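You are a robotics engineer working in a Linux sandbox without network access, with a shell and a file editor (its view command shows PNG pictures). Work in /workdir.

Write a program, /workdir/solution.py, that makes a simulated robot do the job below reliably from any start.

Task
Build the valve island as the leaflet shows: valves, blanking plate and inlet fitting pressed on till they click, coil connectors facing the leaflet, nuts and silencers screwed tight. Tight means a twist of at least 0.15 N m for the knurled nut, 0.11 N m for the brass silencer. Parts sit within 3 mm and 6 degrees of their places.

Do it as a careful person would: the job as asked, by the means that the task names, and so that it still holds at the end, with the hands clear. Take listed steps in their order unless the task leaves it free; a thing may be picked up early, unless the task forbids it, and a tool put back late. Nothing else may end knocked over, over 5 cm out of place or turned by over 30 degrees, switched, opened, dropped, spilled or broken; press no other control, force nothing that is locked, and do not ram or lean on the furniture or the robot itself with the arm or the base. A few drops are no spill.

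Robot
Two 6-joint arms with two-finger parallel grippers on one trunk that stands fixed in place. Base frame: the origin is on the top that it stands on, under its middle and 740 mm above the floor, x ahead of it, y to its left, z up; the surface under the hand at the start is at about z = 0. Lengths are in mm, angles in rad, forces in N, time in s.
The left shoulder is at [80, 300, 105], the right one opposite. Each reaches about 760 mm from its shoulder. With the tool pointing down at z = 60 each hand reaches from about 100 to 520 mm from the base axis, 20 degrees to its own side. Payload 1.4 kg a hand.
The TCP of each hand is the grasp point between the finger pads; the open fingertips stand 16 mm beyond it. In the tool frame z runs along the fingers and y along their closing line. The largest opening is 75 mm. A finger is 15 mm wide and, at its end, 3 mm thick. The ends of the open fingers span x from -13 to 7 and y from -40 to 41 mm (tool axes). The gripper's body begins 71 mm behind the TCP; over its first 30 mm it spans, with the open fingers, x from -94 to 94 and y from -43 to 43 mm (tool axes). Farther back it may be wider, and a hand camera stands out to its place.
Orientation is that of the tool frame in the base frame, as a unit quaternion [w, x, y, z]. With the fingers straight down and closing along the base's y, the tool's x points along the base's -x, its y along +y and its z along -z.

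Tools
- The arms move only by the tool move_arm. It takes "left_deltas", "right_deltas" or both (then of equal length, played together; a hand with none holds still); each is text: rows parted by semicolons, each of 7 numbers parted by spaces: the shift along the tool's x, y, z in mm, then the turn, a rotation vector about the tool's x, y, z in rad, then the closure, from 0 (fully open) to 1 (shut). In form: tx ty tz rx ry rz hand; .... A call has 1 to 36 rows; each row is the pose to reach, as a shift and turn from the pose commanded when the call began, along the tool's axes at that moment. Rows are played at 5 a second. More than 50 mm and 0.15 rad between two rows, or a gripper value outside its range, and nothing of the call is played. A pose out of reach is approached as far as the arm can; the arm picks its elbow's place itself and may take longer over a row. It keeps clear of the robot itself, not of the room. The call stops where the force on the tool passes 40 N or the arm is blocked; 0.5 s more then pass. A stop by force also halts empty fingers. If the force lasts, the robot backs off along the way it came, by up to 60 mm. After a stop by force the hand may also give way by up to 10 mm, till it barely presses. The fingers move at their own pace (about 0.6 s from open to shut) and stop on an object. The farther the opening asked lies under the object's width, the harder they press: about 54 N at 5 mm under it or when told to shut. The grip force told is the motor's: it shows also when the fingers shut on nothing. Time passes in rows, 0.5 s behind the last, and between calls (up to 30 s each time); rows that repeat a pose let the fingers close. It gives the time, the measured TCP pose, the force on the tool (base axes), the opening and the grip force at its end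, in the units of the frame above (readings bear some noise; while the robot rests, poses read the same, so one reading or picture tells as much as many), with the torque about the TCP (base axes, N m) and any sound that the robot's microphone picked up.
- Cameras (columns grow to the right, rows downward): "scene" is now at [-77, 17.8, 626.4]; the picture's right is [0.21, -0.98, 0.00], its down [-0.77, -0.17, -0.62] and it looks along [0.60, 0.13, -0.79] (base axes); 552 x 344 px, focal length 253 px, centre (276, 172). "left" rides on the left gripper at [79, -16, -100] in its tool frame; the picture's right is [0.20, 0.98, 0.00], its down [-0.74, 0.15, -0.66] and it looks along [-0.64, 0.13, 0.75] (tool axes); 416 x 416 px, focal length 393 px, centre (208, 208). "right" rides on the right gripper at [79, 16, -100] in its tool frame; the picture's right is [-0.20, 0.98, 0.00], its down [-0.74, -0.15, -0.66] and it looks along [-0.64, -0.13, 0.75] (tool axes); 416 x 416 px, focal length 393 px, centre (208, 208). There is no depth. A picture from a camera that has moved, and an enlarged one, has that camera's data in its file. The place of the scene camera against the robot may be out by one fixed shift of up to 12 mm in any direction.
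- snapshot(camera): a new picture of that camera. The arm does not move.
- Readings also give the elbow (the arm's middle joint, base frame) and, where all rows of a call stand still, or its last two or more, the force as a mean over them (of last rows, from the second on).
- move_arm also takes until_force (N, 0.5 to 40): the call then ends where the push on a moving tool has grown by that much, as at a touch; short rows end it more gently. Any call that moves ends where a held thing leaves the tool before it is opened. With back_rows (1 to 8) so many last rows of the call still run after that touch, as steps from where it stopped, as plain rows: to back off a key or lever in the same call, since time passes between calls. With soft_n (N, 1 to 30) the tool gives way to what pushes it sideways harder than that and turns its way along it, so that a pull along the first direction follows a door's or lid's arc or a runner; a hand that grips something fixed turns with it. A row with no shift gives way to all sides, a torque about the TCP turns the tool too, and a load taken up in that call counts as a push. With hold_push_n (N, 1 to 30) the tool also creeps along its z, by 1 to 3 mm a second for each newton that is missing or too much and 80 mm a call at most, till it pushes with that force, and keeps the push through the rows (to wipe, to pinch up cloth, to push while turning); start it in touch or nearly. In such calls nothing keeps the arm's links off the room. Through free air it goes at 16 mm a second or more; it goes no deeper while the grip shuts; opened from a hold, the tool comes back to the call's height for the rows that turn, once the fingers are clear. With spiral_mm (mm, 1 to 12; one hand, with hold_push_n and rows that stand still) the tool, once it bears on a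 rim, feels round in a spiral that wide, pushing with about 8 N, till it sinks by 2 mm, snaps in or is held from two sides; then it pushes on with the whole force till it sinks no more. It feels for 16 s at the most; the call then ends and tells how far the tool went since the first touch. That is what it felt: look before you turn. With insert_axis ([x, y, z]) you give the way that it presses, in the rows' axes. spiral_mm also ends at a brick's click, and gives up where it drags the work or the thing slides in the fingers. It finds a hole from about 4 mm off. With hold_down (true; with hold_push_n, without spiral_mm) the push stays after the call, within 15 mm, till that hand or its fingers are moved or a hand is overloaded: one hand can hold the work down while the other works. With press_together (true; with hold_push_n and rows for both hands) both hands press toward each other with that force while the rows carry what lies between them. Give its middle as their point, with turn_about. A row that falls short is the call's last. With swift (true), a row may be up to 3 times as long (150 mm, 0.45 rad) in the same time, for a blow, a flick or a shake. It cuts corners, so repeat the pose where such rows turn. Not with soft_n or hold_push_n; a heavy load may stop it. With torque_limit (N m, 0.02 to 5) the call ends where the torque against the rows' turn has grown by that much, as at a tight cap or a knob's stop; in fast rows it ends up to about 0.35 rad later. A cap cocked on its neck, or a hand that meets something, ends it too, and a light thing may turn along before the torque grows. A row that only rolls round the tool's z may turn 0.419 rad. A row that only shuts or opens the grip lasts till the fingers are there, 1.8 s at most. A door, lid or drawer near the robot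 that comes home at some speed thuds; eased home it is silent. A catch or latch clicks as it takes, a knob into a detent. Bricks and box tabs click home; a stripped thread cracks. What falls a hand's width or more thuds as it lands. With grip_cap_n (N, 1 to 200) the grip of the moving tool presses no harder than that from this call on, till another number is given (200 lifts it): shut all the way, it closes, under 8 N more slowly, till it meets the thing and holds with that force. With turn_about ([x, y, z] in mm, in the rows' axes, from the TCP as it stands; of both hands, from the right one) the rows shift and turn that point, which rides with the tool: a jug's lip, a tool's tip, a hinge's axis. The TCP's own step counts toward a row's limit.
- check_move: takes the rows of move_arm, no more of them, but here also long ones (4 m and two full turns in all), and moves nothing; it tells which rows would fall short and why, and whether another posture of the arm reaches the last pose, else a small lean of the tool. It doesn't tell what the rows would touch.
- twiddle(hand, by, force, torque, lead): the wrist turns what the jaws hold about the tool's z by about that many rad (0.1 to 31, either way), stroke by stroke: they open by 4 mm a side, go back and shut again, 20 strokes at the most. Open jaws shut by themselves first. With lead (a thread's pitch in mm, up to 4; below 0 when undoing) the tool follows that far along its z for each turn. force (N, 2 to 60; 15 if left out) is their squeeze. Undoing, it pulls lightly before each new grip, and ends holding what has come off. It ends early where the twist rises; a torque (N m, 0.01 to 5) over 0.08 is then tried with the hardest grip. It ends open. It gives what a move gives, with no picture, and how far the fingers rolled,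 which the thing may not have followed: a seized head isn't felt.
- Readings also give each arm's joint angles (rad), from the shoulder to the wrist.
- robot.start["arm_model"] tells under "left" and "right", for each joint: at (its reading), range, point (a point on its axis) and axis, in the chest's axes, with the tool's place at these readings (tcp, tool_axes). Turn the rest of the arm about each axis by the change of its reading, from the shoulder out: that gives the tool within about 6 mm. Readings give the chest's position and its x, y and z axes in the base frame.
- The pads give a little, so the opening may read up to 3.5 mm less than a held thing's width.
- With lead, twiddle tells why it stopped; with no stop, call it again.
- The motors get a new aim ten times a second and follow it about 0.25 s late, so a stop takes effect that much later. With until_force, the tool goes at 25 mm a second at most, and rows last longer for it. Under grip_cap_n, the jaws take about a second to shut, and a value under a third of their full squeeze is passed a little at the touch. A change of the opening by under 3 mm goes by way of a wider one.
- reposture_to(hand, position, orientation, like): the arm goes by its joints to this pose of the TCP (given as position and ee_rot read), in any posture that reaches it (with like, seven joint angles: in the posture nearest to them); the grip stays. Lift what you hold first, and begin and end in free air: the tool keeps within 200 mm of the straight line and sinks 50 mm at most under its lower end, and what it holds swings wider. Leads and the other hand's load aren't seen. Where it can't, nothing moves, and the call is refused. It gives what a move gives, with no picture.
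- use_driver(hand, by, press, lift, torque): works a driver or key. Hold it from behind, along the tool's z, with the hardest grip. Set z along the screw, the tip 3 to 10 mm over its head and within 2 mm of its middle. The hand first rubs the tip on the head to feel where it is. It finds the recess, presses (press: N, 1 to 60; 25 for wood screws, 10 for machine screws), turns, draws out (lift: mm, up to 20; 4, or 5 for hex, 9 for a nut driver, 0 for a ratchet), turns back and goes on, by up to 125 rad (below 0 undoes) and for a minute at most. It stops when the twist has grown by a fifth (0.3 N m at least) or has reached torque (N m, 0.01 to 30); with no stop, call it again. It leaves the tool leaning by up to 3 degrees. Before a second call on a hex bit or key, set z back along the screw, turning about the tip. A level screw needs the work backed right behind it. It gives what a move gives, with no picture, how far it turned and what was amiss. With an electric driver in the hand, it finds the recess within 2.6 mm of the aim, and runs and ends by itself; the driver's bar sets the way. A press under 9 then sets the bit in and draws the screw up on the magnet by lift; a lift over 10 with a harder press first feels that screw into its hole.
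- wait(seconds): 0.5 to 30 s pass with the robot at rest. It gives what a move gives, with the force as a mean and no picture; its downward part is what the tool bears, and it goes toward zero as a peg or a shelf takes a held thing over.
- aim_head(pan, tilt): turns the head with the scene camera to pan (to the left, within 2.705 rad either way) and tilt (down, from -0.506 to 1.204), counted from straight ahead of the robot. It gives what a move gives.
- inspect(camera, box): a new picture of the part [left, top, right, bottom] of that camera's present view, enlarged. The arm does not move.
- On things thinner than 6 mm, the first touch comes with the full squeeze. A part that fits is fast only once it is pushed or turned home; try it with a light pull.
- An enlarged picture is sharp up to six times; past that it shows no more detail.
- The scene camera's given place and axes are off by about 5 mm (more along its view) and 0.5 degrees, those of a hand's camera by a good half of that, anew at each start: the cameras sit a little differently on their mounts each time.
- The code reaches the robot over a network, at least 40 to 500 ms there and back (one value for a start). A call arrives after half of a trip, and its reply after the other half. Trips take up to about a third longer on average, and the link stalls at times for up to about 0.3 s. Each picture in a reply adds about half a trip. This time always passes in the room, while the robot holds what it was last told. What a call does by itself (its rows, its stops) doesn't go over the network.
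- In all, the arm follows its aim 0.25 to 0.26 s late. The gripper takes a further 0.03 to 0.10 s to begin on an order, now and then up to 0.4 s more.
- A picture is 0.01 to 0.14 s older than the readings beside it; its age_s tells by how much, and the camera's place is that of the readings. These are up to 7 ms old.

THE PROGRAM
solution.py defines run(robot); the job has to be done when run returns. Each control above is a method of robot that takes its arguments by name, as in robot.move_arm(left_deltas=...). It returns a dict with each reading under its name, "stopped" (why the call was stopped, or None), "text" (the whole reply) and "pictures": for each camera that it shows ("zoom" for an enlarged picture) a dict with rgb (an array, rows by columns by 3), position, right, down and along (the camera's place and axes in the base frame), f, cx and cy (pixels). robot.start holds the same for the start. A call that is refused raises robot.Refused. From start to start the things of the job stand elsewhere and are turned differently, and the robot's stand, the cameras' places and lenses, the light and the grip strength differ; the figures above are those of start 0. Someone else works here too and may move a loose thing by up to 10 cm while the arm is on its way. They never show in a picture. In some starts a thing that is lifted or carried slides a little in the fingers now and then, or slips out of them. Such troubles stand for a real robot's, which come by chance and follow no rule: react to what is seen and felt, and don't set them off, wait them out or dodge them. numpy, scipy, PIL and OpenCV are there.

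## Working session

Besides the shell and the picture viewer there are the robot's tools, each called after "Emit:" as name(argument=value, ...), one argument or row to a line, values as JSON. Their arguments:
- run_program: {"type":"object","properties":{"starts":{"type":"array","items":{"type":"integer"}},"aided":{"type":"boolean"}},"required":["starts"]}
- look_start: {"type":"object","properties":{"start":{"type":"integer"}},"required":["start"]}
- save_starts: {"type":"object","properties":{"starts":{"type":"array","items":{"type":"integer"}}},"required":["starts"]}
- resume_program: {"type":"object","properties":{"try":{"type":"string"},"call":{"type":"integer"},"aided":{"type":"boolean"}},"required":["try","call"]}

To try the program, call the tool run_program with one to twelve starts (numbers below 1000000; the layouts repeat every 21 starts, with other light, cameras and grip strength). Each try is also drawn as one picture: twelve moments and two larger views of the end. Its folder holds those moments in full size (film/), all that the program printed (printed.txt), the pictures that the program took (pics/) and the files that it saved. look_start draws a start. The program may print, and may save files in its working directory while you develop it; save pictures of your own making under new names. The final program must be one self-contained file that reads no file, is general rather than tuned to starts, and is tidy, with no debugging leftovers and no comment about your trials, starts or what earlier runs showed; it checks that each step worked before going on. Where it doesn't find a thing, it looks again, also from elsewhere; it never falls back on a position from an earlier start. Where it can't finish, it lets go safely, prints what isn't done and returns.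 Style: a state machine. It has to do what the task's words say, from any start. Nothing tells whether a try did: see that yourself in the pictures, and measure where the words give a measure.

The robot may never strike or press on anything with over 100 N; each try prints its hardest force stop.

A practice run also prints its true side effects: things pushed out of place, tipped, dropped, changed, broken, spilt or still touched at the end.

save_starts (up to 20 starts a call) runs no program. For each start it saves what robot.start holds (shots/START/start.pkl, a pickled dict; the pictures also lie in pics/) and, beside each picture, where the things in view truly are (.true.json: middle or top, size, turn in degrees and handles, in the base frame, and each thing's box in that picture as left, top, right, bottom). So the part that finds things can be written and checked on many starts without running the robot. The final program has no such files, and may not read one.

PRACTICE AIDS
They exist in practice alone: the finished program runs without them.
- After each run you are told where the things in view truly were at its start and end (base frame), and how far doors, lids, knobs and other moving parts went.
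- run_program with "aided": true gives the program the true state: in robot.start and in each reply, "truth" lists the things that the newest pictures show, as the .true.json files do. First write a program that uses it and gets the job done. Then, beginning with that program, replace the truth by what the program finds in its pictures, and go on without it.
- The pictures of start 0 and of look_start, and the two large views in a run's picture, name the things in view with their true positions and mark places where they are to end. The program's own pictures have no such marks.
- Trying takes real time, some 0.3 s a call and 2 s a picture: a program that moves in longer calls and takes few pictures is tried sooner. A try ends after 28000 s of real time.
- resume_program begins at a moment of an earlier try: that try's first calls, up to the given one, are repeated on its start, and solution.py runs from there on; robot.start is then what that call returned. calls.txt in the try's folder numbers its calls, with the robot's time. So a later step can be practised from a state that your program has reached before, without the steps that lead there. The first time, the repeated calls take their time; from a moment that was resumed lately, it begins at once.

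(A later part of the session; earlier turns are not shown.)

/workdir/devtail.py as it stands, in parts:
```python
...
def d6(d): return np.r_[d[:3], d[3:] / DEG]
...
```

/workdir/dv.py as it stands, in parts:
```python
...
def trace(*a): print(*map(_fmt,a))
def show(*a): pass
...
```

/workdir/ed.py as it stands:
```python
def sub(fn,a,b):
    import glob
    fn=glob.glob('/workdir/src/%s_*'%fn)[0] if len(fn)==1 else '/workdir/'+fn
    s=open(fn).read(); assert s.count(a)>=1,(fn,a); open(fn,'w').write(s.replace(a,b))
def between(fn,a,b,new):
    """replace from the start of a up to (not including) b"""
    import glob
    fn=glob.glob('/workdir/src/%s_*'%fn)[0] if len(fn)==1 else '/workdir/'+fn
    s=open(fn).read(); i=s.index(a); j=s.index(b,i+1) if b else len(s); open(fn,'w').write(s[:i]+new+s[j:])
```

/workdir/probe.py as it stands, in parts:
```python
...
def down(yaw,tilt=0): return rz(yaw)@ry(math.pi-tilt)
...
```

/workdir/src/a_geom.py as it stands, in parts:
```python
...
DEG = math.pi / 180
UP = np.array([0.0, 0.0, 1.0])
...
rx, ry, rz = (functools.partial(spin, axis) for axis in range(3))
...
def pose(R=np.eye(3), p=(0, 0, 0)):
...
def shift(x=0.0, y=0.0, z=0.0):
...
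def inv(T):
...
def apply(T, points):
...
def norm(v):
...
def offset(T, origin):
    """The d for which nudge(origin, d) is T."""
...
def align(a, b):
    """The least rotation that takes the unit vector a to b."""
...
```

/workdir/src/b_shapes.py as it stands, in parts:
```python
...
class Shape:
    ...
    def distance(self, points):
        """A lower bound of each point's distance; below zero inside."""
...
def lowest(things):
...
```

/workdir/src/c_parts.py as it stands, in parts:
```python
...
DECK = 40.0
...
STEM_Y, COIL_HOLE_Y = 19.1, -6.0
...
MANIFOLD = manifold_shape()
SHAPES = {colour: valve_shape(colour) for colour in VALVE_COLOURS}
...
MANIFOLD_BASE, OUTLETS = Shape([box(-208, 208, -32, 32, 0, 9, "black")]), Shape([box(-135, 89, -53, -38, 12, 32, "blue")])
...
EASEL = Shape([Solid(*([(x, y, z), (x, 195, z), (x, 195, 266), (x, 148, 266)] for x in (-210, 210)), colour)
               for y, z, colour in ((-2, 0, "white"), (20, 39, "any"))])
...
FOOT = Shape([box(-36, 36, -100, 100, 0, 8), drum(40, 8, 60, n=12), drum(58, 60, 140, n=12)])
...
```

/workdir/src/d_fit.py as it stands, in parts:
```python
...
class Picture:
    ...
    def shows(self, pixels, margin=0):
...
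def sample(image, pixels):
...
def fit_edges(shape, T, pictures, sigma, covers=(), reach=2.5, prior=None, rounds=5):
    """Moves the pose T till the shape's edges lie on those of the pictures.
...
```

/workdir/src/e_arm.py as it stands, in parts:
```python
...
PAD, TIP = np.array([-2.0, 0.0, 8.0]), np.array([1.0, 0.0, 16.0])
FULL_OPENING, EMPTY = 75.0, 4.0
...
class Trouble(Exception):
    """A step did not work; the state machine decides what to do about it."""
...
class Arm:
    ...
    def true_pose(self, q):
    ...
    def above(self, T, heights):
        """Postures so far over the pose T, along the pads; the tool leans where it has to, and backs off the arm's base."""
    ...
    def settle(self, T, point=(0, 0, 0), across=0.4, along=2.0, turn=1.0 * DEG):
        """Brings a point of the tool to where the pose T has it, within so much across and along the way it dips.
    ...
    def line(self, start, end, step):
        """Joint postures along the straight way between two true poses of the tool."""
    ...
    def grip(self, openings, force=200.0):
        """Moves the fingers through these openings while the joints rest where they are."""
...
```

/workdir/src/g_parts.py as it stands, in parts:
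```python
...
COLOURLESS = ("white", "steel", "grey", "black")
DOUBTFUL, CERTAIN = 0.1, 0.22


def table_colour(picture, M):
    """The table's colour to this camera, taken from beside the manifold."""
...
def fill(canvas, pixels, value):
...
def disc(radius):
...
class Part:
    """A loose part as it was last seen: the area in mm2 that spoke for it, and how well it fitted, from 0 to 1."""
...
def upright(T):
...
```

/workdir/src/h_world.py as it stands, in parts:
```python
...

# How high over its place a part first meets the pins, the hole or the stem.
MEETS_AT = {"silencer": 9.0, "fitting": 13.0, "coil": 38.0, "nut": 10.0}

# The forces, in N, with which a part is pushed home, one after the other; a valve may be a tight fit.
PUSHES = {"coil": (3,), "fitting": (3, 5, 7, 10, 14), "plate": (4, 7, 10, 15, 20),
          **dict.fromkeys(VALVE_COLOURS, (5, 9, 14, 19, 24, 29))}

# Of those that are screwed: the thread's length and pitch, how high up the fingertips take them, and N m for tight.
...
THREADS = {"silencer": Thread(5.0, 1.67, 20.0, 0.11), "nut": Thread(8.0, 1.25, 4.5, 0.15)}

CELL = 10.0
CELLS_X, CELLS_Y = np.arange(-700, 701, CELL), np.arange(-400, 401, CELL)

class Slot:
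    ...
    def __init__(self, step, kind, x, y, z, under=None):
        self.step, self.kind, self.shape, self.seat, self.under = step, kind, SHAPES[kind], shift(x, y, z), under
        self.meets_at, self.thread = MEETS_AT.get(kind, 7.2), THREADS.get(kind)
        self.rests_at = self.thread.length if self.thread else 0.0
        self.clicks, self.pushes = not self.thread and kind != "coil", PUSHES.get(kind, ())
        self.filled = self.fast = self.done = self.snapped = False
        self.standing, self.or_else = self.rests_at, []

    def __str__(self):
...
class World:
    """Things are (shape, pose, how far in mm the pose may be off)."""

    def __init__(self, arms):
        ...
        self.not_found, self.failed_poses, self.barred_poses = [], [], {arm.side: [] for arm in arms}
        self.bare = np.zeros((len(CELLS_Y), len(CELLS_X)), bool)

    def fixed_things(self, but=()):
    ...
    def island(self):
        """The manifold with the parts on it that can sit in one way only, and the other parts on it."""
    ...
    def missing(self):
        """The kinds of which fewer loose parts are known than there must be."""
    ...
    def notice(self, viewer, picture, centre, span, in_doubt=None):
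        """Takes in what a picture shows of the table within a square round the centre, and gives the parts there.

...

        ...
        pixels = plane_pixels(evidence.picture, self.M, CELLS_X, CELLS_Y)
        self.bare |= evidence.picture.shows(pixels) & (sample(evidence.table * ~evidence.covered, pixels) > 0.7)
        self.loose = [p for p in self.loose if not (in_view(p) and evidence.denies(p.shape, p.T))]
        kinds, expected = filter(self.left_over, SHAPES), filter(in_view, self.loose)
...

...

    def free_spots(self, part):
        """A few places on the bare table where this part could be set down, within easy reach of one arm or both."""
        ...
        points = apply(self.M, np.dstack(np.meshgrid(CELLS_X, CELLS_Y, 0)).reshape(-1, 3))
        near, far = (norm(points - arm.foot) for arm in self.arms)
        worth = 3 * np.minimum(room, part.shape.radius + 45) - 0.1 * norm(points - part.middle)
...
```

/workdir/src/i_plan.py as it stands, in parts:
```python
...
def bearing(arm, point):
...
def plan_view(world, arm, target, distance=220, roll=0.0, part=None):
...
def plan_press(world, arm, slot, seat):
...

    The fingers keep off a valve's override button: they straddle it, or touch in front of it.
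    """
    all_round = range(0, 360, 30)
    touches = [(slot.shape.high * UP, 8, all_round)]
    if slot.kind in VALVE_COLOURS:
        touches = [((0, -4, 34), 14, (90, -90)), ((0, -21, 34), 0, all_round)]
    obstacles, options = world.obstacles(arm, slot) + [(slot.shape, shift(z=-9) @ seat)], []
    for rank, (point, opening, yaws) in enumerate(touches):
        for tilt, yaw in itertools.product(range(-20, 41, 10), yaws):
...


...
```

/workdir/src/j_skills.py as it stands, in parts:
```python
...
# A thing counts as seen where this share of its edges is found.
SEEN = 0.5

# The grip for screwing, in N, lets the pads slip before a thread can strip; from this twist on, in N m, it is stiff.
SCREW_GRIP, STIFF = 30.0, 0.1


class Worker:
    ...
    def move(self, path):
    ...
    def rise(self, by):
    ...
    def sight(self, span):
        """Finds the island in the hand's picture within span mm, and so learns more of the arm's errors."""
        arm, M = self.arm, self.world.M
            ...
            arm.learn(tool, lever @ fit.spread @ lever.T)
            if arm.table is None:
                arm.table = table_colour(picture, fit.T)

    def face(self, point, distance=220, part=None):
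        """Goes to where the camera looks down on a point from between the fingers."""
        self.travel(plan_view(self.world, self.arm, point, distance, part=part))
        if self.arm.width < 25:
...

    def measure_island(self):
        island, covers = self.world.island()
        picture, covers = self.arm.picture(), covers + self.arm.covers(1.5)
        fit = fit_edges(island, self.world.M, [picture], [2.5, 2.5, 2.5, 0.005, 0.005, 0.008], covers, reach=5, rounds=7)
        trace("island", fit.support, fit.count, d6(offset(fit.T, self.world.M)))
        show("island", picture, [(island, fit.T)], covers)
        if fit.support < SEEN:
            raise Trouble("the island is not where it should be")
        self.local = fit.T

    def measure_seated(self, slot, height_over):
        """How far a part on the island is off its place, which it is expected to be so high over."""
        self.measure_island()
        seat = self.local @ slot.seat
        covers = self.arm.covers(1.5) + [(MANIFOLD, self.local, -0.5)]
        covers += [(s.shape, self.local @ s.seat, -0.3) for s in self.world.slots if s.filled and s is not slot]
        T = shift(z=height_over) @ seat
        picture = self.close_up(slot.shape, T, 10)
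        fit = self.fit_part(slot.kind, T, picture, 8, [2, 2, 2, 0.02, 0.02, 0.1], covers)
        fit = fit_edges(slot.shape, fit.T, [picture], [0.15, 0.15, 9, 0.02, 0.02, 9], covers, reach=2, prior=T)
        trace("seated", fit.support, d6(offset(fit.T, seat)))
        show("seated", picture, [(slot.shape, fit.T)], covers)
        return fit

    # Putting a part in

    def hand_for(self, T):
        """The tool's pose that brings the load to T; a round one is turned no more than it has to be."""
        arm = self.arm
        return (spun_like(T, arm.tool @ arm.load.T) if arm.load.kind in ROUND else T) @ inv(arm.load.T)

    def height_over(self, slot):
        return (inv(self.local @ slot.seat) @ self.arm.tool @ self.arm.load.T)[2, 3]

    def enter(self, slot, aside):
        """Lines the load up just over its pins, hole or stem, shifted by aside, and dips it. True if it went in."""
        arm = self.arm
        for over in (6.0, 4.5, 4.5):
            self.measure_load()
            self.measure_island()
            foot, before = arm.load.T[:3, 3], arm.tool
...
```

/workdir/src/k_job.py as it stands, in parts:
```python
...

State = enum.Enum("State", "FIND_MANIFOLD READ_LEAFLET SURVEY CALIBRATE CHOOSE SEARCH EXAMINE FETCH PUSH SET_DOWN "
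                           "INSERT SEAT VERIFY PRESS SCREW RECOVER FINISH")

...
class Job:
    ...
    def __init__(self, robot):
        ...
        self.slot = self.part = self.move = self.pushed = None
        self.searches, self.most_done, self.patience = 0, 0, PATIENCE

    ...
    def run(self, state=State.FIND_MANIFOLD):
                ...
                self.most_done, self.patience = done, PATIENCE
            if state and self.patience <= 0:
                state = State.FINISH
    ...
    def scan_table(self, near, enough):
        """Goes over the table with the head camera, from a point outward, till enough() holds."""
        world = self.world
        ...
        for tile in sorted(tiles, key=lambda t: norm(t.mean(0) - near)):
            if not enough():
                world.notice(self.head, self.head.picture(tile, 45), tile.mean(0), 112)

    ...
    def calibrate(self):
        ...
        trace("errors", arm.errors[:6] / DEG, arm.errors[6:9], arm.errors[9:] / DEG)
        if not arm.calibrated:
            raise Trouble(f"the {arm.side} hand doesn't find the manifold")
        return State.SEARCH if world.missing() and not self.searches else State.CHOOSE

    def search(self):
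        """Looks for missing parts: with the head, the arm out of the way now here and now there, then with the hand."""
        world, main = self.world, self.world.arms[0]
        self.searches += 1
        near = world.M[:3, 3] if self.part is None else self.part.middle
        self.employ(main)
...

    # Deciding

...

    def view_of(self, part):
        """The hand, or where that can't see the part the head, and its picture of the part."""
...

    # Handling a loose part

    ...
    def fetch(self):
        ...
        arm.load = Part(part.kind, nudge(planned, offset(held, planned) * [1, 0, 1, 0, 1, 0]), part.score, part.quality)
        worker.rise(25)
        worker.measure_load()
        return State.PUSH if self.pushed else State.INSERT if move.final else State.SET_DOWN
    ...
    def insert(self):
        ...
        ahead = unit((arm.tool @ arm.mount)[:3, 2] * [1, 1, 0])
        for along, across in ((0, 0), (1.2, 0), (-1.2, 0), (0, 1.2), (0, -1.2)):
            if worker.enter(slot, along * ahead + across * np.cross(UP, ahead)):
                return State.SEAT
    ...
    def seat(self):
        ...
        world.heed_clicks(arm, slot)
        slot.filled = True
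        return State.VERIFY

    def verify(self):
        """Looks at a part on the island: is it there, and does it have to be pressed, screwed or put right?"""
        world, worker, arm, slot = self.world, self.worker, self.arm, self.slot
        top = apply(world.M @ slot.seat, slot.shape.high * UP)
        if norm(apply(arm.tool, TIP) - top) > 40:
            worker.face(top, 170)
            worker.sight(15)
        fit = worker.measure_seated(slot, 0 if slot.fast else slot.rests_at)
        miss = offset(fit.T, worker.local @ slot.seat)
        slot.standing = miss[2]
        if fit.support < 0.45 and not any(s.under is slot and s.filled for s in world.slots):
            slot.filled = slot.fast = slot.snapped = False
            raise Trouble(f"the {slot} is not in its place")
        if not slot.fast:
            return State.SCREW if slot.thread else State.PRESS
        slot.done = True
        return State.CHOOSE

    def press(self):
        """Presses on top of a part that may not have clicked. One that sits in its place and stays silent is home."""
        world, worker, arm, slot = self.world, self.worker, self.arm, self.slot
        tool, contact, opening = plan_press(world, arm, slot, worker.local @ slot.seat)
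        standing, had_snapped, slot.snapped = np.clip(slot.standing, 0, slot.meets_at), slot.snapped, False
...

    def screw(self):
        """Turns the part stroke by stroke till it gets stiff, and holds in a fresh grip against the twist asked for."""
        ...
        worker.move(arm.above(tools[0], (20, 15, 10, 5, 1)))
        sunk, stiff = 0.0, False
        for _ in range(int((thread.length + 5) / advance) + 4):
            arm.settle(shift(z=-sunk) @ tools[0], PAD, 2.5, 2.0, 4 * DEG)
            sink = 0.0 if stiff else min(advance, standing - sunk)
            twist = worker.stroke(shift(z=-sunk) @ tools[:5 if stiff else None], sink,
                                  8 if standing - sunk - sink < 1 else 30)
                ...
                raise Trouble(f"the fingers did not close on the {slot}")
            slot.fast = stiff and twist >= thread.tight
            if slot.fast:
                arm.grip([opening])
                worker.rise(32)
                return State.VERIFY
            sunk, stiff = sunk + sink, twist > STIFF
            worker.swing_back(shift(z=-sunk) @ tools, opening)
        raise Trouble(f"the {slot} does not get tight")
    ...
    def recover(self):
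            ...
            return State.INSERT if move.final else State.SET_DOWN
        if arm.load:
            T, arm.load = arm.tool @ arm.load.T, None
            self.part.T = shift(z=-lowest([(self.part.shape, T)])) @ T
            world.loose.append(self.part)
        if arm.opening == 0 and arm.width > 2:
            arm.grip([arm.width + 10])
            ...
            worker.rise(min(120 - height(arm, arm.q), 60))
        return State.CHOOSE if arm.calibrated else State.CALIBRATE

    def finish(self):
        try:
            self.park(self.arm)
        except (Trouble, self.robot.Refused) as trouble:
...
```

```bash
cd /workdir && python3 - <<'E'
s=open('tmp/e.py').read()
i=s.index("sub('g','''    def overlaps"); j=s.index("open('src/g_parts.py','a')")
s=s[:i]+"""sub('g','self.checked = self.spaced = False','self.checked = self.spaced = self.stray = False')\n"""+s[j:]
s=s.replace("shape, known, pictures = SHAPES[kind], [view.known for view in views], [view.full for view in views]","shape, covers, pictures = SHAPES[kind], [(other, T, -0.3) for other, T, _ in fixed], [view.full for view in views]")
s=s.replace("0.15, 0.15, 0.15], known, reach=4","0.15, 0.15, 0.15], covers, reach=4")
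s=s.replace("[fit_edges(shape, T, [view.full], [1, 1, 1, 0.01, 0.01, 0.01], [view.known], 2, rounds=3) for view in views]","[fit_edges(shape, T, [picture], [1, 1, 1, 0.01, 0.01, 0.01], covers, 2, rounds=3) for picture in pictures]")
s+=r"""
sub('d','''    '''+'"'*3+'''A picture, and its camera's pose in whatever frame the shapes are fitted in.''','''    '''+'"'*3+'''A picture, its camera's pose in whatever frame the shapes are fitted in, and what of the hand is in its way.''')
sub('d','''        self.camera = camera
''','''        self.camera, self.covers = camera, []
''')
sub('d','''    for other, place, margin in covers:''','''    for other, place, margin in (*covers, *picture.covers):''')
sub('i','''    usable[1:] &= slant[1:] < 0.14
''','''    usable[0] &= hands[0, ..., 2, :] @ [*TIP, 1] > (slant[0] - 0.14) * (widths / 2 + 12) - 1.5
    usable[1:] &= slant[1:] < 0.14
''')
"""
open('tmp/e.py','w').write(s)
E
./py tmp/e.py && cat > tmp/e.py <<'E'
from ed import *
# ---- world
sub('h','''MEETS_AT = {"silencer": 9.0, "fitting": 13.0, "coil": 38.0, "nut": 10.0}
''','''MEETS_AT = {"silencer": 9.0, "fitting": 13.0, "coil": 38.0, "nut": 10.0}
CATCHES_FROM = {"coil": 1.8, "nut": 2.4}

# Tightening the nut drags a coil clockwise, so it is put on turned a little the other way.
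COIL_LEAD = 1 * DEG
''')
sub('h','''first meets the pins, the hole or the stem.''','''first meets the pins, the hole or the stem, and from how far aside these catch it.''')
sub('h','''        self.step, self.kind, self.shape, self.seat, self.under = step, kind, SHAPES[kind], shift(x, y, z), under
        self.meets_at, self.thread = MEETS_AT.get(kind, 7.2), THREADS.get(kind)
''','''        self.step, self.kind, self.shape, self.under = step, kind, SHAPES[kind], under
        self.seat = pose(rz(COIL_LEAD * (kind == "coil")), (x, y, z))
        self.meets_at, self.catch, self.thread = MEETS_AT.get(kind, 7.2), CATCHES_FROM.get(kind, 1.2), THREADS.get(kind)
''')
sub('h','''        self.standing, self.or_else = self.rests_at, []
''','''        self.standing, self.or_else, self.mendings = self.rests_at, [], 0
''')
sub('h','''        self.bare = np.zeros((len(CELLS_Y), len(CELLS_X)), bool)
''','''        self.astray = set()

        # For each cell of the table: whether it was ever seen bare, and how likely a missing part is there.
        self.bare = np.zeros((len(CELLS_Y), len(CELLS_X)), bool)
        self.likely = np.ones(self.bare.shape, np.float32)
''')
sub('h','''    """Things are (shape, pose, how far in mm the pose may be off)."""''','''    """Things are (shape, pose, how far in mm the pose may be off). Parts of the kinds `astray` may lie anywhere."""''')
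sub('h','''        self.bare |= evidence.picture.shows(pixels) & (sample(evidence.table * ~evidence.covered, pixels) > 0.7)
''','''        shown, covered = evidence.picture.shows(pixels), sample(np.float32(evidence.covered), pixels) > 0.3
        like_table = sample(evidence.table, pixels) > 0.7
        self.bare |= shown & like_table & ~covered
        self.likely[shown] *= np.where(like_table, 0.3 * covered, 3 - 2 * covered)[shown]
''')
between('h','''    def free_spots(self, part):''','''        near, far =''','''    def notice_stray(self, viewer, pictures, centre, kind):
        """Takes in a part that pictures from several sides show on or against other things; True if they do."""
        fixed = self.fixtures + [(OUTLETS, self.M, 2)] + [(FOOT, shift(*arm.foot), 2) for arm in self.arms]
        fixed += [(s.shape, self.M @ s.seat, 2) for s in self.slots if s.filled]
        fixed += [(p.shape, p.T, 2) for p in self.loose if p.quality > (PLAIN if p.kind == kind else CERTAIN)]
        part = find_stray([Novelty(p, viewer.table, centre, fixed + p.covers) for p in pictures], kind, centre, fixed)
        trace("stray", kind, part and (part.quality, part.middle, math.acos(part.T[2, 2]) / DEG))
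        show("stray", pictures, [(part.shape, part.T)] if part else [], (kind, centre, fixed, viewer.table))
        if part is None or part.quality < STRAY_FOUND:
            return False
        self.loose = [p for p in self.loose if p.kind != kind or p.quality > PLAIN or norm(p.middle - centre) > 150]
        for slot in self.slots:
            x, y, z = (inv(self.M @ slot.seat) @ part.T)[:3, 3]
            if slot.kind == kind and slot.thread and upright(part.T) and math.hypot(x, y) < 4 and z < slot.meets_at:
                slot.filled = True
                return True
        part.checked = part.spaced = part.stray = True
        self.loose.append(part)
        return True

    def cells(self):
        return apply(self.M, np.dstack(np.meshgrid(CELLS_X, CELLS_Y, 0)))

    def cleared_under(self, grid, things):
        for shape, T, *_ in things:
            fill(grid, (apply(inv(self.M) @ T, shape.corners)[:, :2] - [CELLS_X[0], CELLS_Y[0]]) / CELL, 0)
        return grid

    def hiding_place(self, near):
        """Where a missing part most likely lies, rather near a point than far from it; the place then counts as seen."""
        aloft, points = bool(self.astray & set(self.missing())), self.cells()
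        taken = [(p.shape, p.T) for p in self.loose] + [t for t in self.fixtures if t[0] is EASEL or not aloft]
        likely = self.cleared_under(cv2.erode(self.likely.clip(0, 3), np.ones((2, 2))), taken)
        likely *= np.min([norm(points - arm.foot) for arm in self.arms], 0) < 790
        likely *= (CELLS_Y[:, None] > BENCH_FRONT) & (np.abs(CELLS_X) < BENCH_END) & (norm(points) > 60)
        worth = cv2.GaussianBlur(likely, (0, 0), 4) ** 0.5 / (1 + (norm(points - near) / 300) ** 2)
        place = points.reshape(-1, 3)[worth.argmax()]
        looked_at = norm(points - place) < 85
        self.likely[looked_at] = 0.01 * self.likely[looked_at].clip(0, 1)
        return place + DECK * UP * (MANIFOLD.distance(apply(inv(self.M), [place]))[0] < 30)

    def free_spots(self, part):
        """A few places on the bare table where this part could be set down, within easy reach of one arm or both."""
        free = self.cleared_under(cv2.morphologyEx(np.uint8(self.bare), cv2.MORPH_CLOSE, disc(2)),
                                  self.obstacles(part, *self.arms) + [(FOOT, shift(*arm.foot)) for arm in self.arms])
        room = CELL * cv2.distanceTransform(np.pad(free, 1), cv2.DIST_L2, 5)[1:-1, 1:-1].ravel()
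        points = self.cells().reshape(-1, 3)
''')
sub('h','''CELL = 10.0
''','''CELL, BENCH_FRONT, BENCH_END = 10.0, -350.0, 680.0
''')
sub('g','''DOUBTFUL, CERTAIN = 0.1, 0.22
''','''
# From these qualities on, a find may be a part, is one, and plainly lies flat on the table; and a stray one counts.
DOUBTFUL, CERTAIN, PLAIN, STRAY_FOUND = 0.1, 0.22, 0.42, 0.5
''')
# ---- plan
sub('i','''    The fingers keep off a valve's override button: they straddle it, or touch in front of it.
''','''    The fingers keep off a valve's override button: they straddle it, or touch in front of it. They reach round a coil.
''')
sub('i','''    obstacles, options = world.obstacles(arm, slot) + [(slot.shape, shift(z=-9) @ seat)], []
''','''    if slot.kind == "coil":
        touches = [((0, COIL_HOLE_Y, 12), 33, (90, -90)), ((0, COIL_HOLE_Y, 20), 31, (90, -90))]
    obstacles, options = world.obstacles(arm, slot) + [(slot.shape, shift(z=-9) @ seat)], []
''')
sub('i','''    touches = [(slot.shape.high * UP, 8, all_round)]''','''    touches = [(slot.shape.high * UP, 8, all_round)]''')
# ---- skills
sub('j','''        """Finds the island in the hand's picture within span mm, and so learns more of the arm's errors."""''','''        """A picture, in which the island is sought within span mm; that tells more of the arm's errors."""''')
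sub('j','''            if arm.table is None:
                arm.table = table_colour(picture, fit.T)

    def face(self, point, distance=220, part=None):''','''            picture.camera = tool @ arm.mount
            if arm.table is None:
                arm.table = table_colour(picture, M)
        picture.covers = [(shape, picture.camera @ inv(arm.mount), margin) for shape, _, margin in arm.covers(2)[:2]]
        return picture

    def face(self, point, distance=220, roll=0.0, part=None):''')
sub('j','''plan_view(self.world, self.arm, point, distance, part=part))''','''plan_view(self.world, self.arm, point, distance, roll, part))''')
between('j','''    def measure_island(self):''','''    # Putting a part in''','''    def measure_island(self):
        """Gives the number of edge points that the measurement rests on."""
        (island, covers), arm, M = self.world.island(), self.arm, self.world.M
        picture, covers = arm.picture(), covers + arm.covers(1.5)
        point = apply(arm.tool, TIP) - 30 * UP
        slid = apply(search(island, M, picture, point, 9, covers=covers, grain=1) @ inv(M), point) - point
        fit = max((fit_edges(island, T, [picture], [2.5, 2.5, 2.5, 0.005, 0.005, 0.008], covers, 5, M, rounds=7)
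                   for T in (M, shift(*slid) @ M)), key=lambda f: f.support)
        trace("island", fit.support, fit.count, d6(offset(fit.T, self.world.M)))
        show("island", picture, [(island, fit.T)], covers)
        if fit.support < SEEN:
            raise Trouble("the island is not where it should be")
        self.local = fit.T
        return fit.count * (fit.support > 0.7)

    def measure_seated(self, slot):
        """The share of its edges that a part on the island shows, and how far it is off its place."""
        seat = self.local @ slot.seat
        covers = self.arm.covers(1.5) + [(MANIFOLD, self.local, -0.5)]
        covers += [(s.shape, shift(z=s.rests_at * (not s.fast)) @ self.local @ s.seat, -0.3)
                   for s in self.world.slots if s.filled and s is not slot]
        T = shift(z=slot.rests_at * (not slot.fast)) @ seat
        picture = self.close_up(slot.shape, T, 10)
        free = self.fit_part(slot.kind, T, picture, 8, [2, 2, 2, 0.02, 0.02, 0.1], covers)
        fit = fit_edges(slot.shape, free.T, [picture], [0.15, 0.15, 9, 0.02, 0.02, 9], covers, reach=2, prior=T)
        trace("seated", fit.support, free.support, fit.count, d6(offset(fit.T, seat)))
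        show("seated", picture, [(slot.shape, fit.T)], covers)
        return max(fit.support, free.support - 0.2) * min(1, fit.count / 50), offset(fit.T, seat)

    def miss_of(self, slot):
        """How far a part is off its place, as seen from here or else from other sides; None if it is not there."""
        top, findings = apply(self.world.M @ slot.seat, slot.shape.high * UP), [(0.45, None)]
        for roll in (None, *SIDES) if norm(apply(self.arm.tool, TIP) - top) < 60 else SIDES:
            if roll is not None:
                self.face(top, 170, roll)
                self.sight(15)
            with contextlib.suppress(Trouble):
                if self.measure_island() > 100 or roll is not None:
                    findings.append(self.measure_seated(slot))
            if findings[-1][0] > 0.6:
                break
        return max(findings, key=lambda finding: finding[0])[1]

    def look_round(self, point, kinds):
        """Looks at a place from several sides for parts of these kinds, however they lie."""
        pictures = []
        self.set_opening(FULL_OPENING)
        for roll in SIDES:
            self.face(point, 240, roll)
            pictures.append(self.sight(15))
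        return [kind for kind in kinds if self.world.notice_stray(self.arm, pictures, point, kind)]

''')
sub('j','''SEEN = 0.5
''','''SEEN = 0.5

# The hand's rolls for looking at a thing from several sides.
SIDES = (0.0, 70 * DEG, -70 * DEG)
''')
# ---- job
sub('k','''CHOOSE SEARCH EXAMINE FETCH PUSH SET_DOWN "
                           "INSERT SEAT VERIFY PRESS SCREW RECOVER FINISH")''','''CHOOSE SEARCH PEER EXAMINE FETCH PUSH "
                           "SET_DOWN INSERT SEAT VERIFY PRESS ALIGN SCREW RECOVER FINISH")''')
sub('k','''        self.searches, self.most_done, self.patience = 0, 0, PATIENCE''','''        self.searches, self.peers_left, self.most_done, self.patience = 0, 0, 0, PATIENCE''')
sub('k','''            if state and self.patience <= 0:''','''            if state and self.patience <= -4 * TROUBLE_COSTS * bool(self.arm.load):''')
sub('k','''        """Goes over the table with the head camera, from a point outward, till enough() holds."""''','''        """Goes with the head camera over what it has not seen of the table, from a point outward, till enough() holds."""''')
sub('k','''            if not enough():
''','''            if not enough() and (world.likely[norm(world.cells() - tile.mean(0)) < 130] > 0.5).sum() > 2:
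''')
between('k','''    def search(self):''','''    # Deciding''','''    def last_seen(self):
        return self.world.M[:3, 3] if self.part is None else self.part.middle

    def search(self):
        """Looks for missing parts with the head, the arm out of the way now here and now there."""
        world, main = self.world, self.world.arms[0]
        if self.searches:
            world.likely[:] = 1
        self.employ(main)
        for posture in (main.swung_out, main.drawn_in)[not self.searches:]:
            if world.missing():
                self.park(main, posture)
                self.scan_table(self.last_seen(), lambda: not world.missing())
        self.searches, self.peers_left = self.searches + 1, 20 if self.searches else 10
        return State.PEER

    def peer(self):
        """Looks for missing parts with a hand, at one of the places that the head could not see."""
        world = self.world
        if not world.missing():
            return State.CHOOSE
        if not self.peers_left:
            if self.slot and not any(p.kind == self.slot.kind for p in world.loose):
                self.patience -= 4 * TROUBLE_COSTS
                raise Trouble(f"no {self.slot.kind} is to be found")
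            return State.CHOOSE
        point = world.hiding_place(self.last_seen())
        trace("peer", world.missing(), point, apply(inv(world.M), point))
        if not self.employ(self.arm_for(point)):
            return State.CALIBRATE
        self.peers_left -= 1
        world.looked_at(point)
        viewer, picture = self.view_of(point)
        world.notice(viewer, picture, point, 110)
        show("peer", picture, [(p.shape, p.T) for p in world.loose])
        lost = world.astray & set(world.missing())
        if lost and viewer is self.arm and world.cluttered(point):
            self.worker.look_round(point, lost)
        return State.PEER

''')
sub('h','''        looked_at = norm(points - place) < 85
        self.likely[looked_at] = 0.01 * self.likely[looked_at].clip(0, 1)
        return place + DECK * UP * (MANIFOLD.distance(apply(inv(self.M), [place]))[0] < 30)
''','''        return place + DECK * UP * (MANIFOLD.distance(apply(inv(self.M), [place]))[0] < 30)

    def looked_at(self, place):
        around = norm((self.cells() - place)[..., :2]) < 85
        self.likely[around] = 0.01 * self.likely[around].clip(0, 1)

    def cluttered(self, place):
        """Whether there is anything near a place that a part could lie on or lean against."""
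        things = self.fixtures + [(p.shape, p.T) for p in self.loose] + [(FOOT, shift(*arm.foot)) for arm in self.arms]
        return any(shape.distance(apply(inv(T), [place]))[0] < 90 for shape, T, *_ in things)
''')
sub('h','''; the place then counts as seen."""''','''."""''')
sub('k','''        return State.SEARCH if world.missing() and not self.searches else State.CHOOSE
''','''        return State.PEER if self.searches else State.SEARCH
''')
between('k','''    def view_of(self, part):''','''    # Handling a loose part''','''    def arm_for(self, point):
        """The arm that is best placed to look at a point."""
        return min(self.world.arms, key=lambda a: abs(norm(point - a.foot) - 330) - 150 * (a is self.arm))

    def view_of(self, point, part=None):
        """The hand, or where that can't see the point the head, and its picture of the point."""
        try:
            self.worker.face(point, part=part)
            return self.arm, self.arm.picture()
        except Trouble:
            self.park(self.arm, self.arm.drawn_in if abs(bearing(self.arm, point)) > 1 else None)
            return self.head, self.head.picture(point, 130)

    def examine(self):
        """Looks at the part from close by, which tells how it lies and whether it is still there."""
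        world, part = self.world, self.part
        if not self.employ(self.arm_for(part.middle)):
            return State.CALIBRATE
        viewer, picture = self.view_of(part.middle, part)
        found = [p for p in world.notice(viewer, picture, part.middle, 120, part) if p.kind == part.kind]
        show("examine", picture, [(p.shape, p.T) for p in world.loose])
        trace("examine", part.kind, [(p.quality, d6(offset(p.T, part.T))) for p in found])
        for p in found:
            if norm(p.middle - part.middle) < 45:
                p.checked, p.spaced = True, part.spaced
        if not any(map(part.overlaps, found)):
            world.not_found.append(part)
        unclear = part.kind in world.missing() or any(p.checked and p.quality < PLAIN for p in found)
        if unclear and part.kind in world.astray and viewer is self.arm and world.cluttered(part.middle):
            found += self.worker.look_round(part.middle, [part.kind])
        return State.SEARCH if part.kind in world.missing() and not found else State.CHOOSE

''')
sub('k','''        worker.rise(25)
        worker.measure_load()''','''        worker.rise(45 if part.stray else 25)
        worker.measure_load()''')
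sub('k','''        for along, across in ((0, 0), (1.2, 0), (-1.2, 0), (0, 1.2), (0, -1.2)):
            if worker.enter(slot, along * ahead + across * np.cross(UP, ahead)):''','''        for along, across in ((0, 0), (-1, 0), (1, 0), (0, 1), (0, -1), (-2, 0), (2, 0)):
            if worker.enter(slot, slot.catch * (along * ahead + across * np.cross(UP, ahead))):''')
between('k','''        slot.filled = True
        return State.VERIFY
''','''    def press(self):''','''        slot.filled = True
        if slot.kind == "nut":
            slot.under.done = False
        return State.CHOOSE

    def verify(self):
        """Looks at a part on the island: is it there, and does it have to be pressed, screwed or turned straight?"""
        world, slot = self.world, self.slot
        miss = self.worker.miss_of(slot)
        felt = slot.fast if slot.thread else slot.snapped or any(s.under is slot and s.filled for s in world.slots)
        if miss is None and not felt:
            slot.filled = slot.fast = False
            self.part = Part(slot.kind, world.M @ slot.seat, 0, 1)
            world.loose.append(self.part)
            raise Trouble(f"the {slot} is not in its place")
        miss = np.zeros(6) if miss is None else miss
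        slot.standing = miss[2]
        if slot.fast and slot.mendings < 2 and (slot.standing > 2.5 or slot.kind == "coil" and abs(miss[5]) > 3 * DEG):
            slot.fast, slot.mendings = False, slot.mendings + 1
        if not slot.fast:
            return State.SCREW if slot.thread else State.PRESS if slot.clicks else State.ALIGN
        slot.done = True
        return State.CHOOSE

''')
sub('k','''    def screw(self):''','''    def align(self):
        """Closes the fingers square on a coil that has turned or stuck on its stem, and takes it down."""
        worker, arm, slot = self.worker, self.arm, self.slot
        tool, contact, opening = plan_press(self.world, arm, slot, worker.local @ slot.seat)
        worker.set_opening(opening)
        worker.approach(tool, 48)
        for over in (36, 24, 12, np.clip(slot.standing, 0, 8)):
            hover = arm.true_pose(arm.above(tool, [over])[0])
            worker.move(arm.line(arm.tool, hover, 4))
            arm.settle(hover, contact, 1.0, 2.5, 1 * DEG)
        arm.grip([0, 0], 15)
        arm.push(3, contact)
        arm.grip([arm.width + 3.5, arm.width + 3.5, opening])
        worker.rise(50)
        slot.fast = True
        return State.CHOOSE

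    def screw(self):''')
sub('k','''        sunk, stiff = 0.0, False
''','''        sunk, stiff = 0.0, []
''')
sub('k','''tools[:5 if stiff else None]''','''tools[:6 if stiff else None]''')
sub('k','''            slot.fast = stiff and twist >= thread.tight
            if slot.fast:
                arm.grip([opening])
                worker.rise(32)
                return State.VERIFY
            sunk, stiff = sunk + sink, twist > STIFF
''','''            sunk, stiff = sunk + sink, stiff + [twist] if twist > STIFF else []
            slot.fast = len(stiff) > 1 and max(stiff) >= thread.tight + (FREE_TWIST if len(stiff) < 3 else 0)
            if slot.fast:
                arm.grip([opening])
                worker.rise(32)
                return State.CHOOSE
''')
sub('j','''# The grip for screwing, in N, lets the pads slip before a thread can strip; from this twist on, in N m, it is stiff.
SCREW_GRIP, STIFF = 30.0, 0.1''','''# The grip for screwing, in N, lets the pads slip before a thread can strip.
SCREW_GRIP = 30.0

# The wrist's own friction reads as up to so many N m, and from so many on a thread is stiff.
FREE_TWIST, STIFF = 0.06, 0.1''')
sub('k','''        if arm.load:
            T, arm.load = arm.tool @ arm.load.T, None
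            self.part.T = shift(z=-lowest([(self.part.shape, T)])) @ T
            world.loose.append(self.part)
''','''        if self.part:
            world.astray.add(self.part.kind)
        if arm.load:
            T, arm.load = arm.tool @ arm.load.T, None
            self.part.T = shift(z=world.ground(T[:3, 3]) - lowest([(self.part.shape, T)])) @ T
            world.loose.append(self.part)
''')
sub('h','''        return place + DECK * UP * (MANIFOLD.distance(apply(inv(self.M), [place]))[0] < 30)
''','''        return place + self.ground(place) * UP

    def ground(self, place):
        """About how high a thing comes to lie that falls there."""
        return DECK * (MANIFOLD.distance(apply(inv(self.M), [place * [1, 1, 0]]))[0] < 30)
''')
sub('k','''        return State.CHOOSE if arm.calibrated else State.CALIBRATE

    def finish(self):
        try:
''','''        if not arm.calibrated:
            return State.CALIBRATE
        return State.EXAMINE if self.part in world.loose and not self.part.checked else State.CHOOSE

    def finish(self):
        try:
            if self.arm.load:
                self.worker.let_go(self.world.obstacles(self.arm))
''')
E
./py tmp/e.py && grep -n "def recover" -A32 src/k_job.py
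```

```text
515:    def recover(self):
516-        """Takes the hand up and away from whatever went wrong. A load gets one more try, and is then put back."""
517-        world, worker, arm, move = self.world, self.worker, self.arm, self.move
518-        arm.anchor()
519-        if not world.slots:
520-            return State.FIND_MANIFOLD if world.M is None else State.READ_LEAFLET
521-        if arm.load and arm.width > EMPTY:
522-            move.troubles += 1
523-            if move.troubles == 2:
524-                world.failed_poses.append(move.target @ move.grip)
525-                move.target, move.final = move.source, False
526-            worker.rise(20)
527-            return State.INSERT if move.final else State.SET_DOWN
528-        if self.part:
529-            world.astray.add(self.part.kind)
530-        if arm.load:
531-            T, arm.load = arm.tool @ arm.load.T, None
532-            self.part.T = shift(z=world.ground(T[:3, 3]) - lowest([(self.part.shape, T)])) @ T
533-            world.loose.append(self.part)
534-        if arm.opening == 0 and arm.width > 2:
535-            arm.grip([arm.width + 10])
536-        if height(arm, arm.q) < 110:
537-            worker.rise(min(120 - height(arm, arm.q), 60))
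538-        if not arm.calibrated:
539-            return State.CALIBRATE
540-        return State.EXAMINE if self.part in world.loose and not self.part.checked else State.CHOOSE
541-
542-    def finish(self):
543-        try:
544-            if self.arm.load:
545-                self.worker.let_go(self.world.obstacles(self.arm))
546-            self.park(self.arm)
547-        except (Trouble, self.robot.Refused) as trouble:
```

```bash
cd /workdir && ls && wc -l src/* && cat build.py && cat devtail.py
```

```text
__pycache__
bak
build.py
calib.py
coils.py
dall
dev.py
devtail.py
dips.py
dry.py
dv.py
e13
ed.py
ins.py
lg
lib.py
mont.py
pics
probe.py
py
raw
rect.py
runs
shots
solution.py
src
start0
t1.py
t10.py
t11.py
t12.py
t13.py
t14.py
t15.py
t16.py
t17.py
t18.py
t2.py
t3.py
t4.py
t5.py
t6.py
t7.py
t8.py
t9.py
tex.py
tm.py
tmp
top.py
tr
x_few.py
x_fric.py
x_m.py
x_stop.py
x_sysid.py
   120 src/a_geom.py
   149 src/b_shapes.py
    99 src/c_parts.py
   207 src/d_fit.py
   392 src/e_arm.py
   124 src/f_see.py
   285 src/g_parts.py
   214 src/h_world.py
   405 src/i_plan.py
   272 src/j_skills.py
   554 src/k_job.py
  2821 total
"""build.py final | build.py [-r try call [STATE]] [-x 'stop expression'] [-f extra.py]"""
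import sys,glob,re
a=sys.argv[1:]; s=''.join(open(f).read() for f in sorted(glob.glob('/workdir/src/*.py')))
if a==['final']:
    s=''.join(l for l in s.splitlines(True) if not re.match(r'\s*(trace|show|checkpoint)\(',l))
else:
    def opt(k):
        if k not in a: return []
        r=a[a.index(k)+1:]; return r[:next((i for i,x in enumerate(r) if x in('-r','-x','-f')),len(r))]
    r=opt('-r'); s+=open('/workdir/devtail.py').read()
    s+='RESUME = %r\ndef HOOK(job, state): return %s\n'%(r and [r[0],int(r[1]),*r[2:]],(opt('-x') or ['False'])[0])
    for f in opt('-f'): s+=open(f).read()
compile(s,'solution.py','exec'); open('/workdir/solution.py','w').write(s)


# ---------------- development only ----------------
import os, pickle, time, traceback, sys
_LOG = []; _S = {'n': 0, 'pic': 0, 't': 0, 'rec': []}
def _fmt(a):
    if isinstance(a, (float, np.floating)): return '%.2f' % a
    if isinstance(a, np.ndarray): return '[' + ' '.join('%.1f' % v for v in a.ravel()) + ']'
    if isinstance(a, (list, tuple)): return '(' + ' '.join(map(_fmt, a)) + ')'
    return str(a)
def trace(*a):
    if not _LOG: _LOG.append(open('log.txt', 'w'))
    print(*map(_fmt, a), file=_LOG[0], flush=True)
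def d6(d): return np.r_[d[:3], d[3:] / DEG]
def show(name, pic, items, covers=()):
    im = (pic.rgb[..., ::-1] * 1.2).clip(0, 255).astype('u1').copy()
    for shape, T in items:
        for u in pic.project(apply(T, edge_points(shape, T, pic, covers)[0])):
            cv2.circle(im, (int(u[0] * 16), int(u[1] * 16)), 10, (0, 255, 0), -1, cv2.LINE_AA, 4)
    t = '%d %s' % (_S['n'], name)
    cv2.putText(im, t, (3, 14), 0, .45, (0, 0, 0), 3); cv2.putText(im, t, (3, 14), 0, .45, (0, 255, 255), 1)
    cv2.imwrite('o%04d_%s.jpg' % (_S['n'], name), im)
    _dump({'name': name, 'png': cv2.imencode('.png', pic.rgb)[1], 'f': pic.f, 'middle': pic.middle, 'camera': pic.camera,
           'poses': [T for _, T in items], 'kinds': [next((k for k in SHAPES if SHAPES[k] is s), None) for s, _ in items],
           'tool': _S['job'].arm.tool, 'width': _S['job'].arm.width, 'truth': _S.get('truth')}, 'r%04d_%s.pkl' % (_S['n'], name))
def _named():
    g = globals(); d = {k: v for k, v in g.items() if isinstance(v, (Shape, type)) and getattr(v, '__module__', __name__) == Shape.__module__ or k in ('Thread', 'State')}
    d.update({'S_' + k: v for k, v in SHAPES.items()}); d['robot'] = _S.get('robot'); return d
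def _dump(o, fn):
    ids = {id(v): k for k, v in _named().items() if v is not None}
    with open(fn, 'wb') as f:
        class P(pickle.Pickler):
            def persistent_id(s, x): return ids.get(id(x))
        P(f).dump(o)
def _load(fn):
    d = _named()
    class U(pickle.Unpickler):
        def persistent_load(s, k): return d[k]
    return U(open(fn, 'rb')).load()
class _Stop(BaseException): pass
class _Spy:
    def __init__(s, robot): s._r = robot; s.start = robot.start; s.Refused = robot.Refused
    def __getattr__(s, k):
        f = getattr(s._r, k)
        def g(**kw):
            _S['n'] += 1
            try: r = f(**kw)
            except s.Refused as e: trace('   #%d' % _S['n'], k, 'REFUSED', str(e)[:200]); raise
            if r.get('truth'): _S['truth'] = r['truth']
            _S['t'] = r.get('time_s', _S['t'])
            if k not in ('snapshot', 'inspect'):
                h = kw.get('hand') or ('right' if 'right_deltas' in kw else 'left')
                x = ' | '.join(l for l in r['text'].split('\n') if not l.startswith(('right_', 'left_', 'chest', 'head', 'time_s', 'stops so far')) and 'joints allow' not in l)
                trace('   #%d' % _S['n'], k, kw.get(h + '_deltas', '').count(';') + 1, 't', r.get('time_s'), 'F', r.get(h + '_ft_force'), 'M', r.get(h + '_moment'), 'w', r.get(h + '_gripper_width'), r.get(h + '_grasp_force'), r.get(h + '_position'))
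                if x.strip(): trace('  !%d' % _S['n'], x[:300])
            return r
        return g
def checkpoint(job, state):
    _S['job'] = job; job.head.whole._tones = None
    trace('==', _S['n'], 't%d' % _S['t'], state.name, job.slot or '')
    _dump((job, state.name), 'c%04d.pkl' % _S['n'])
    if HOOK(job, state): raise _Stop()
def run(robot):
    robot = _S['robot'] = _Spy(robot)
    try:
        if RESUME:
            d = '/workdir/runs/%s/' % RESUME[0]
            robot.start = pickle.load(open(d + 'start.pkl', 'rb')); _S['n'] = RESUME[1]
            job, name = _load(d + 'c%04d.pkl' % RESUME[1]); state = State[RESUME[2] if len(RESUME) > 2 else name]
        else:
            job, state = Job(robot), State.FIND_MANIFOLD
        pickle.dump(robot.start, open('start.pkl', 'wb')); _S['job'] = job
        job.run(state)
    except _Stop: trace('stopped by hook')
    except Exception: trace(traceback.format_exc()); print(traceback.format_exc()[-300:])
```

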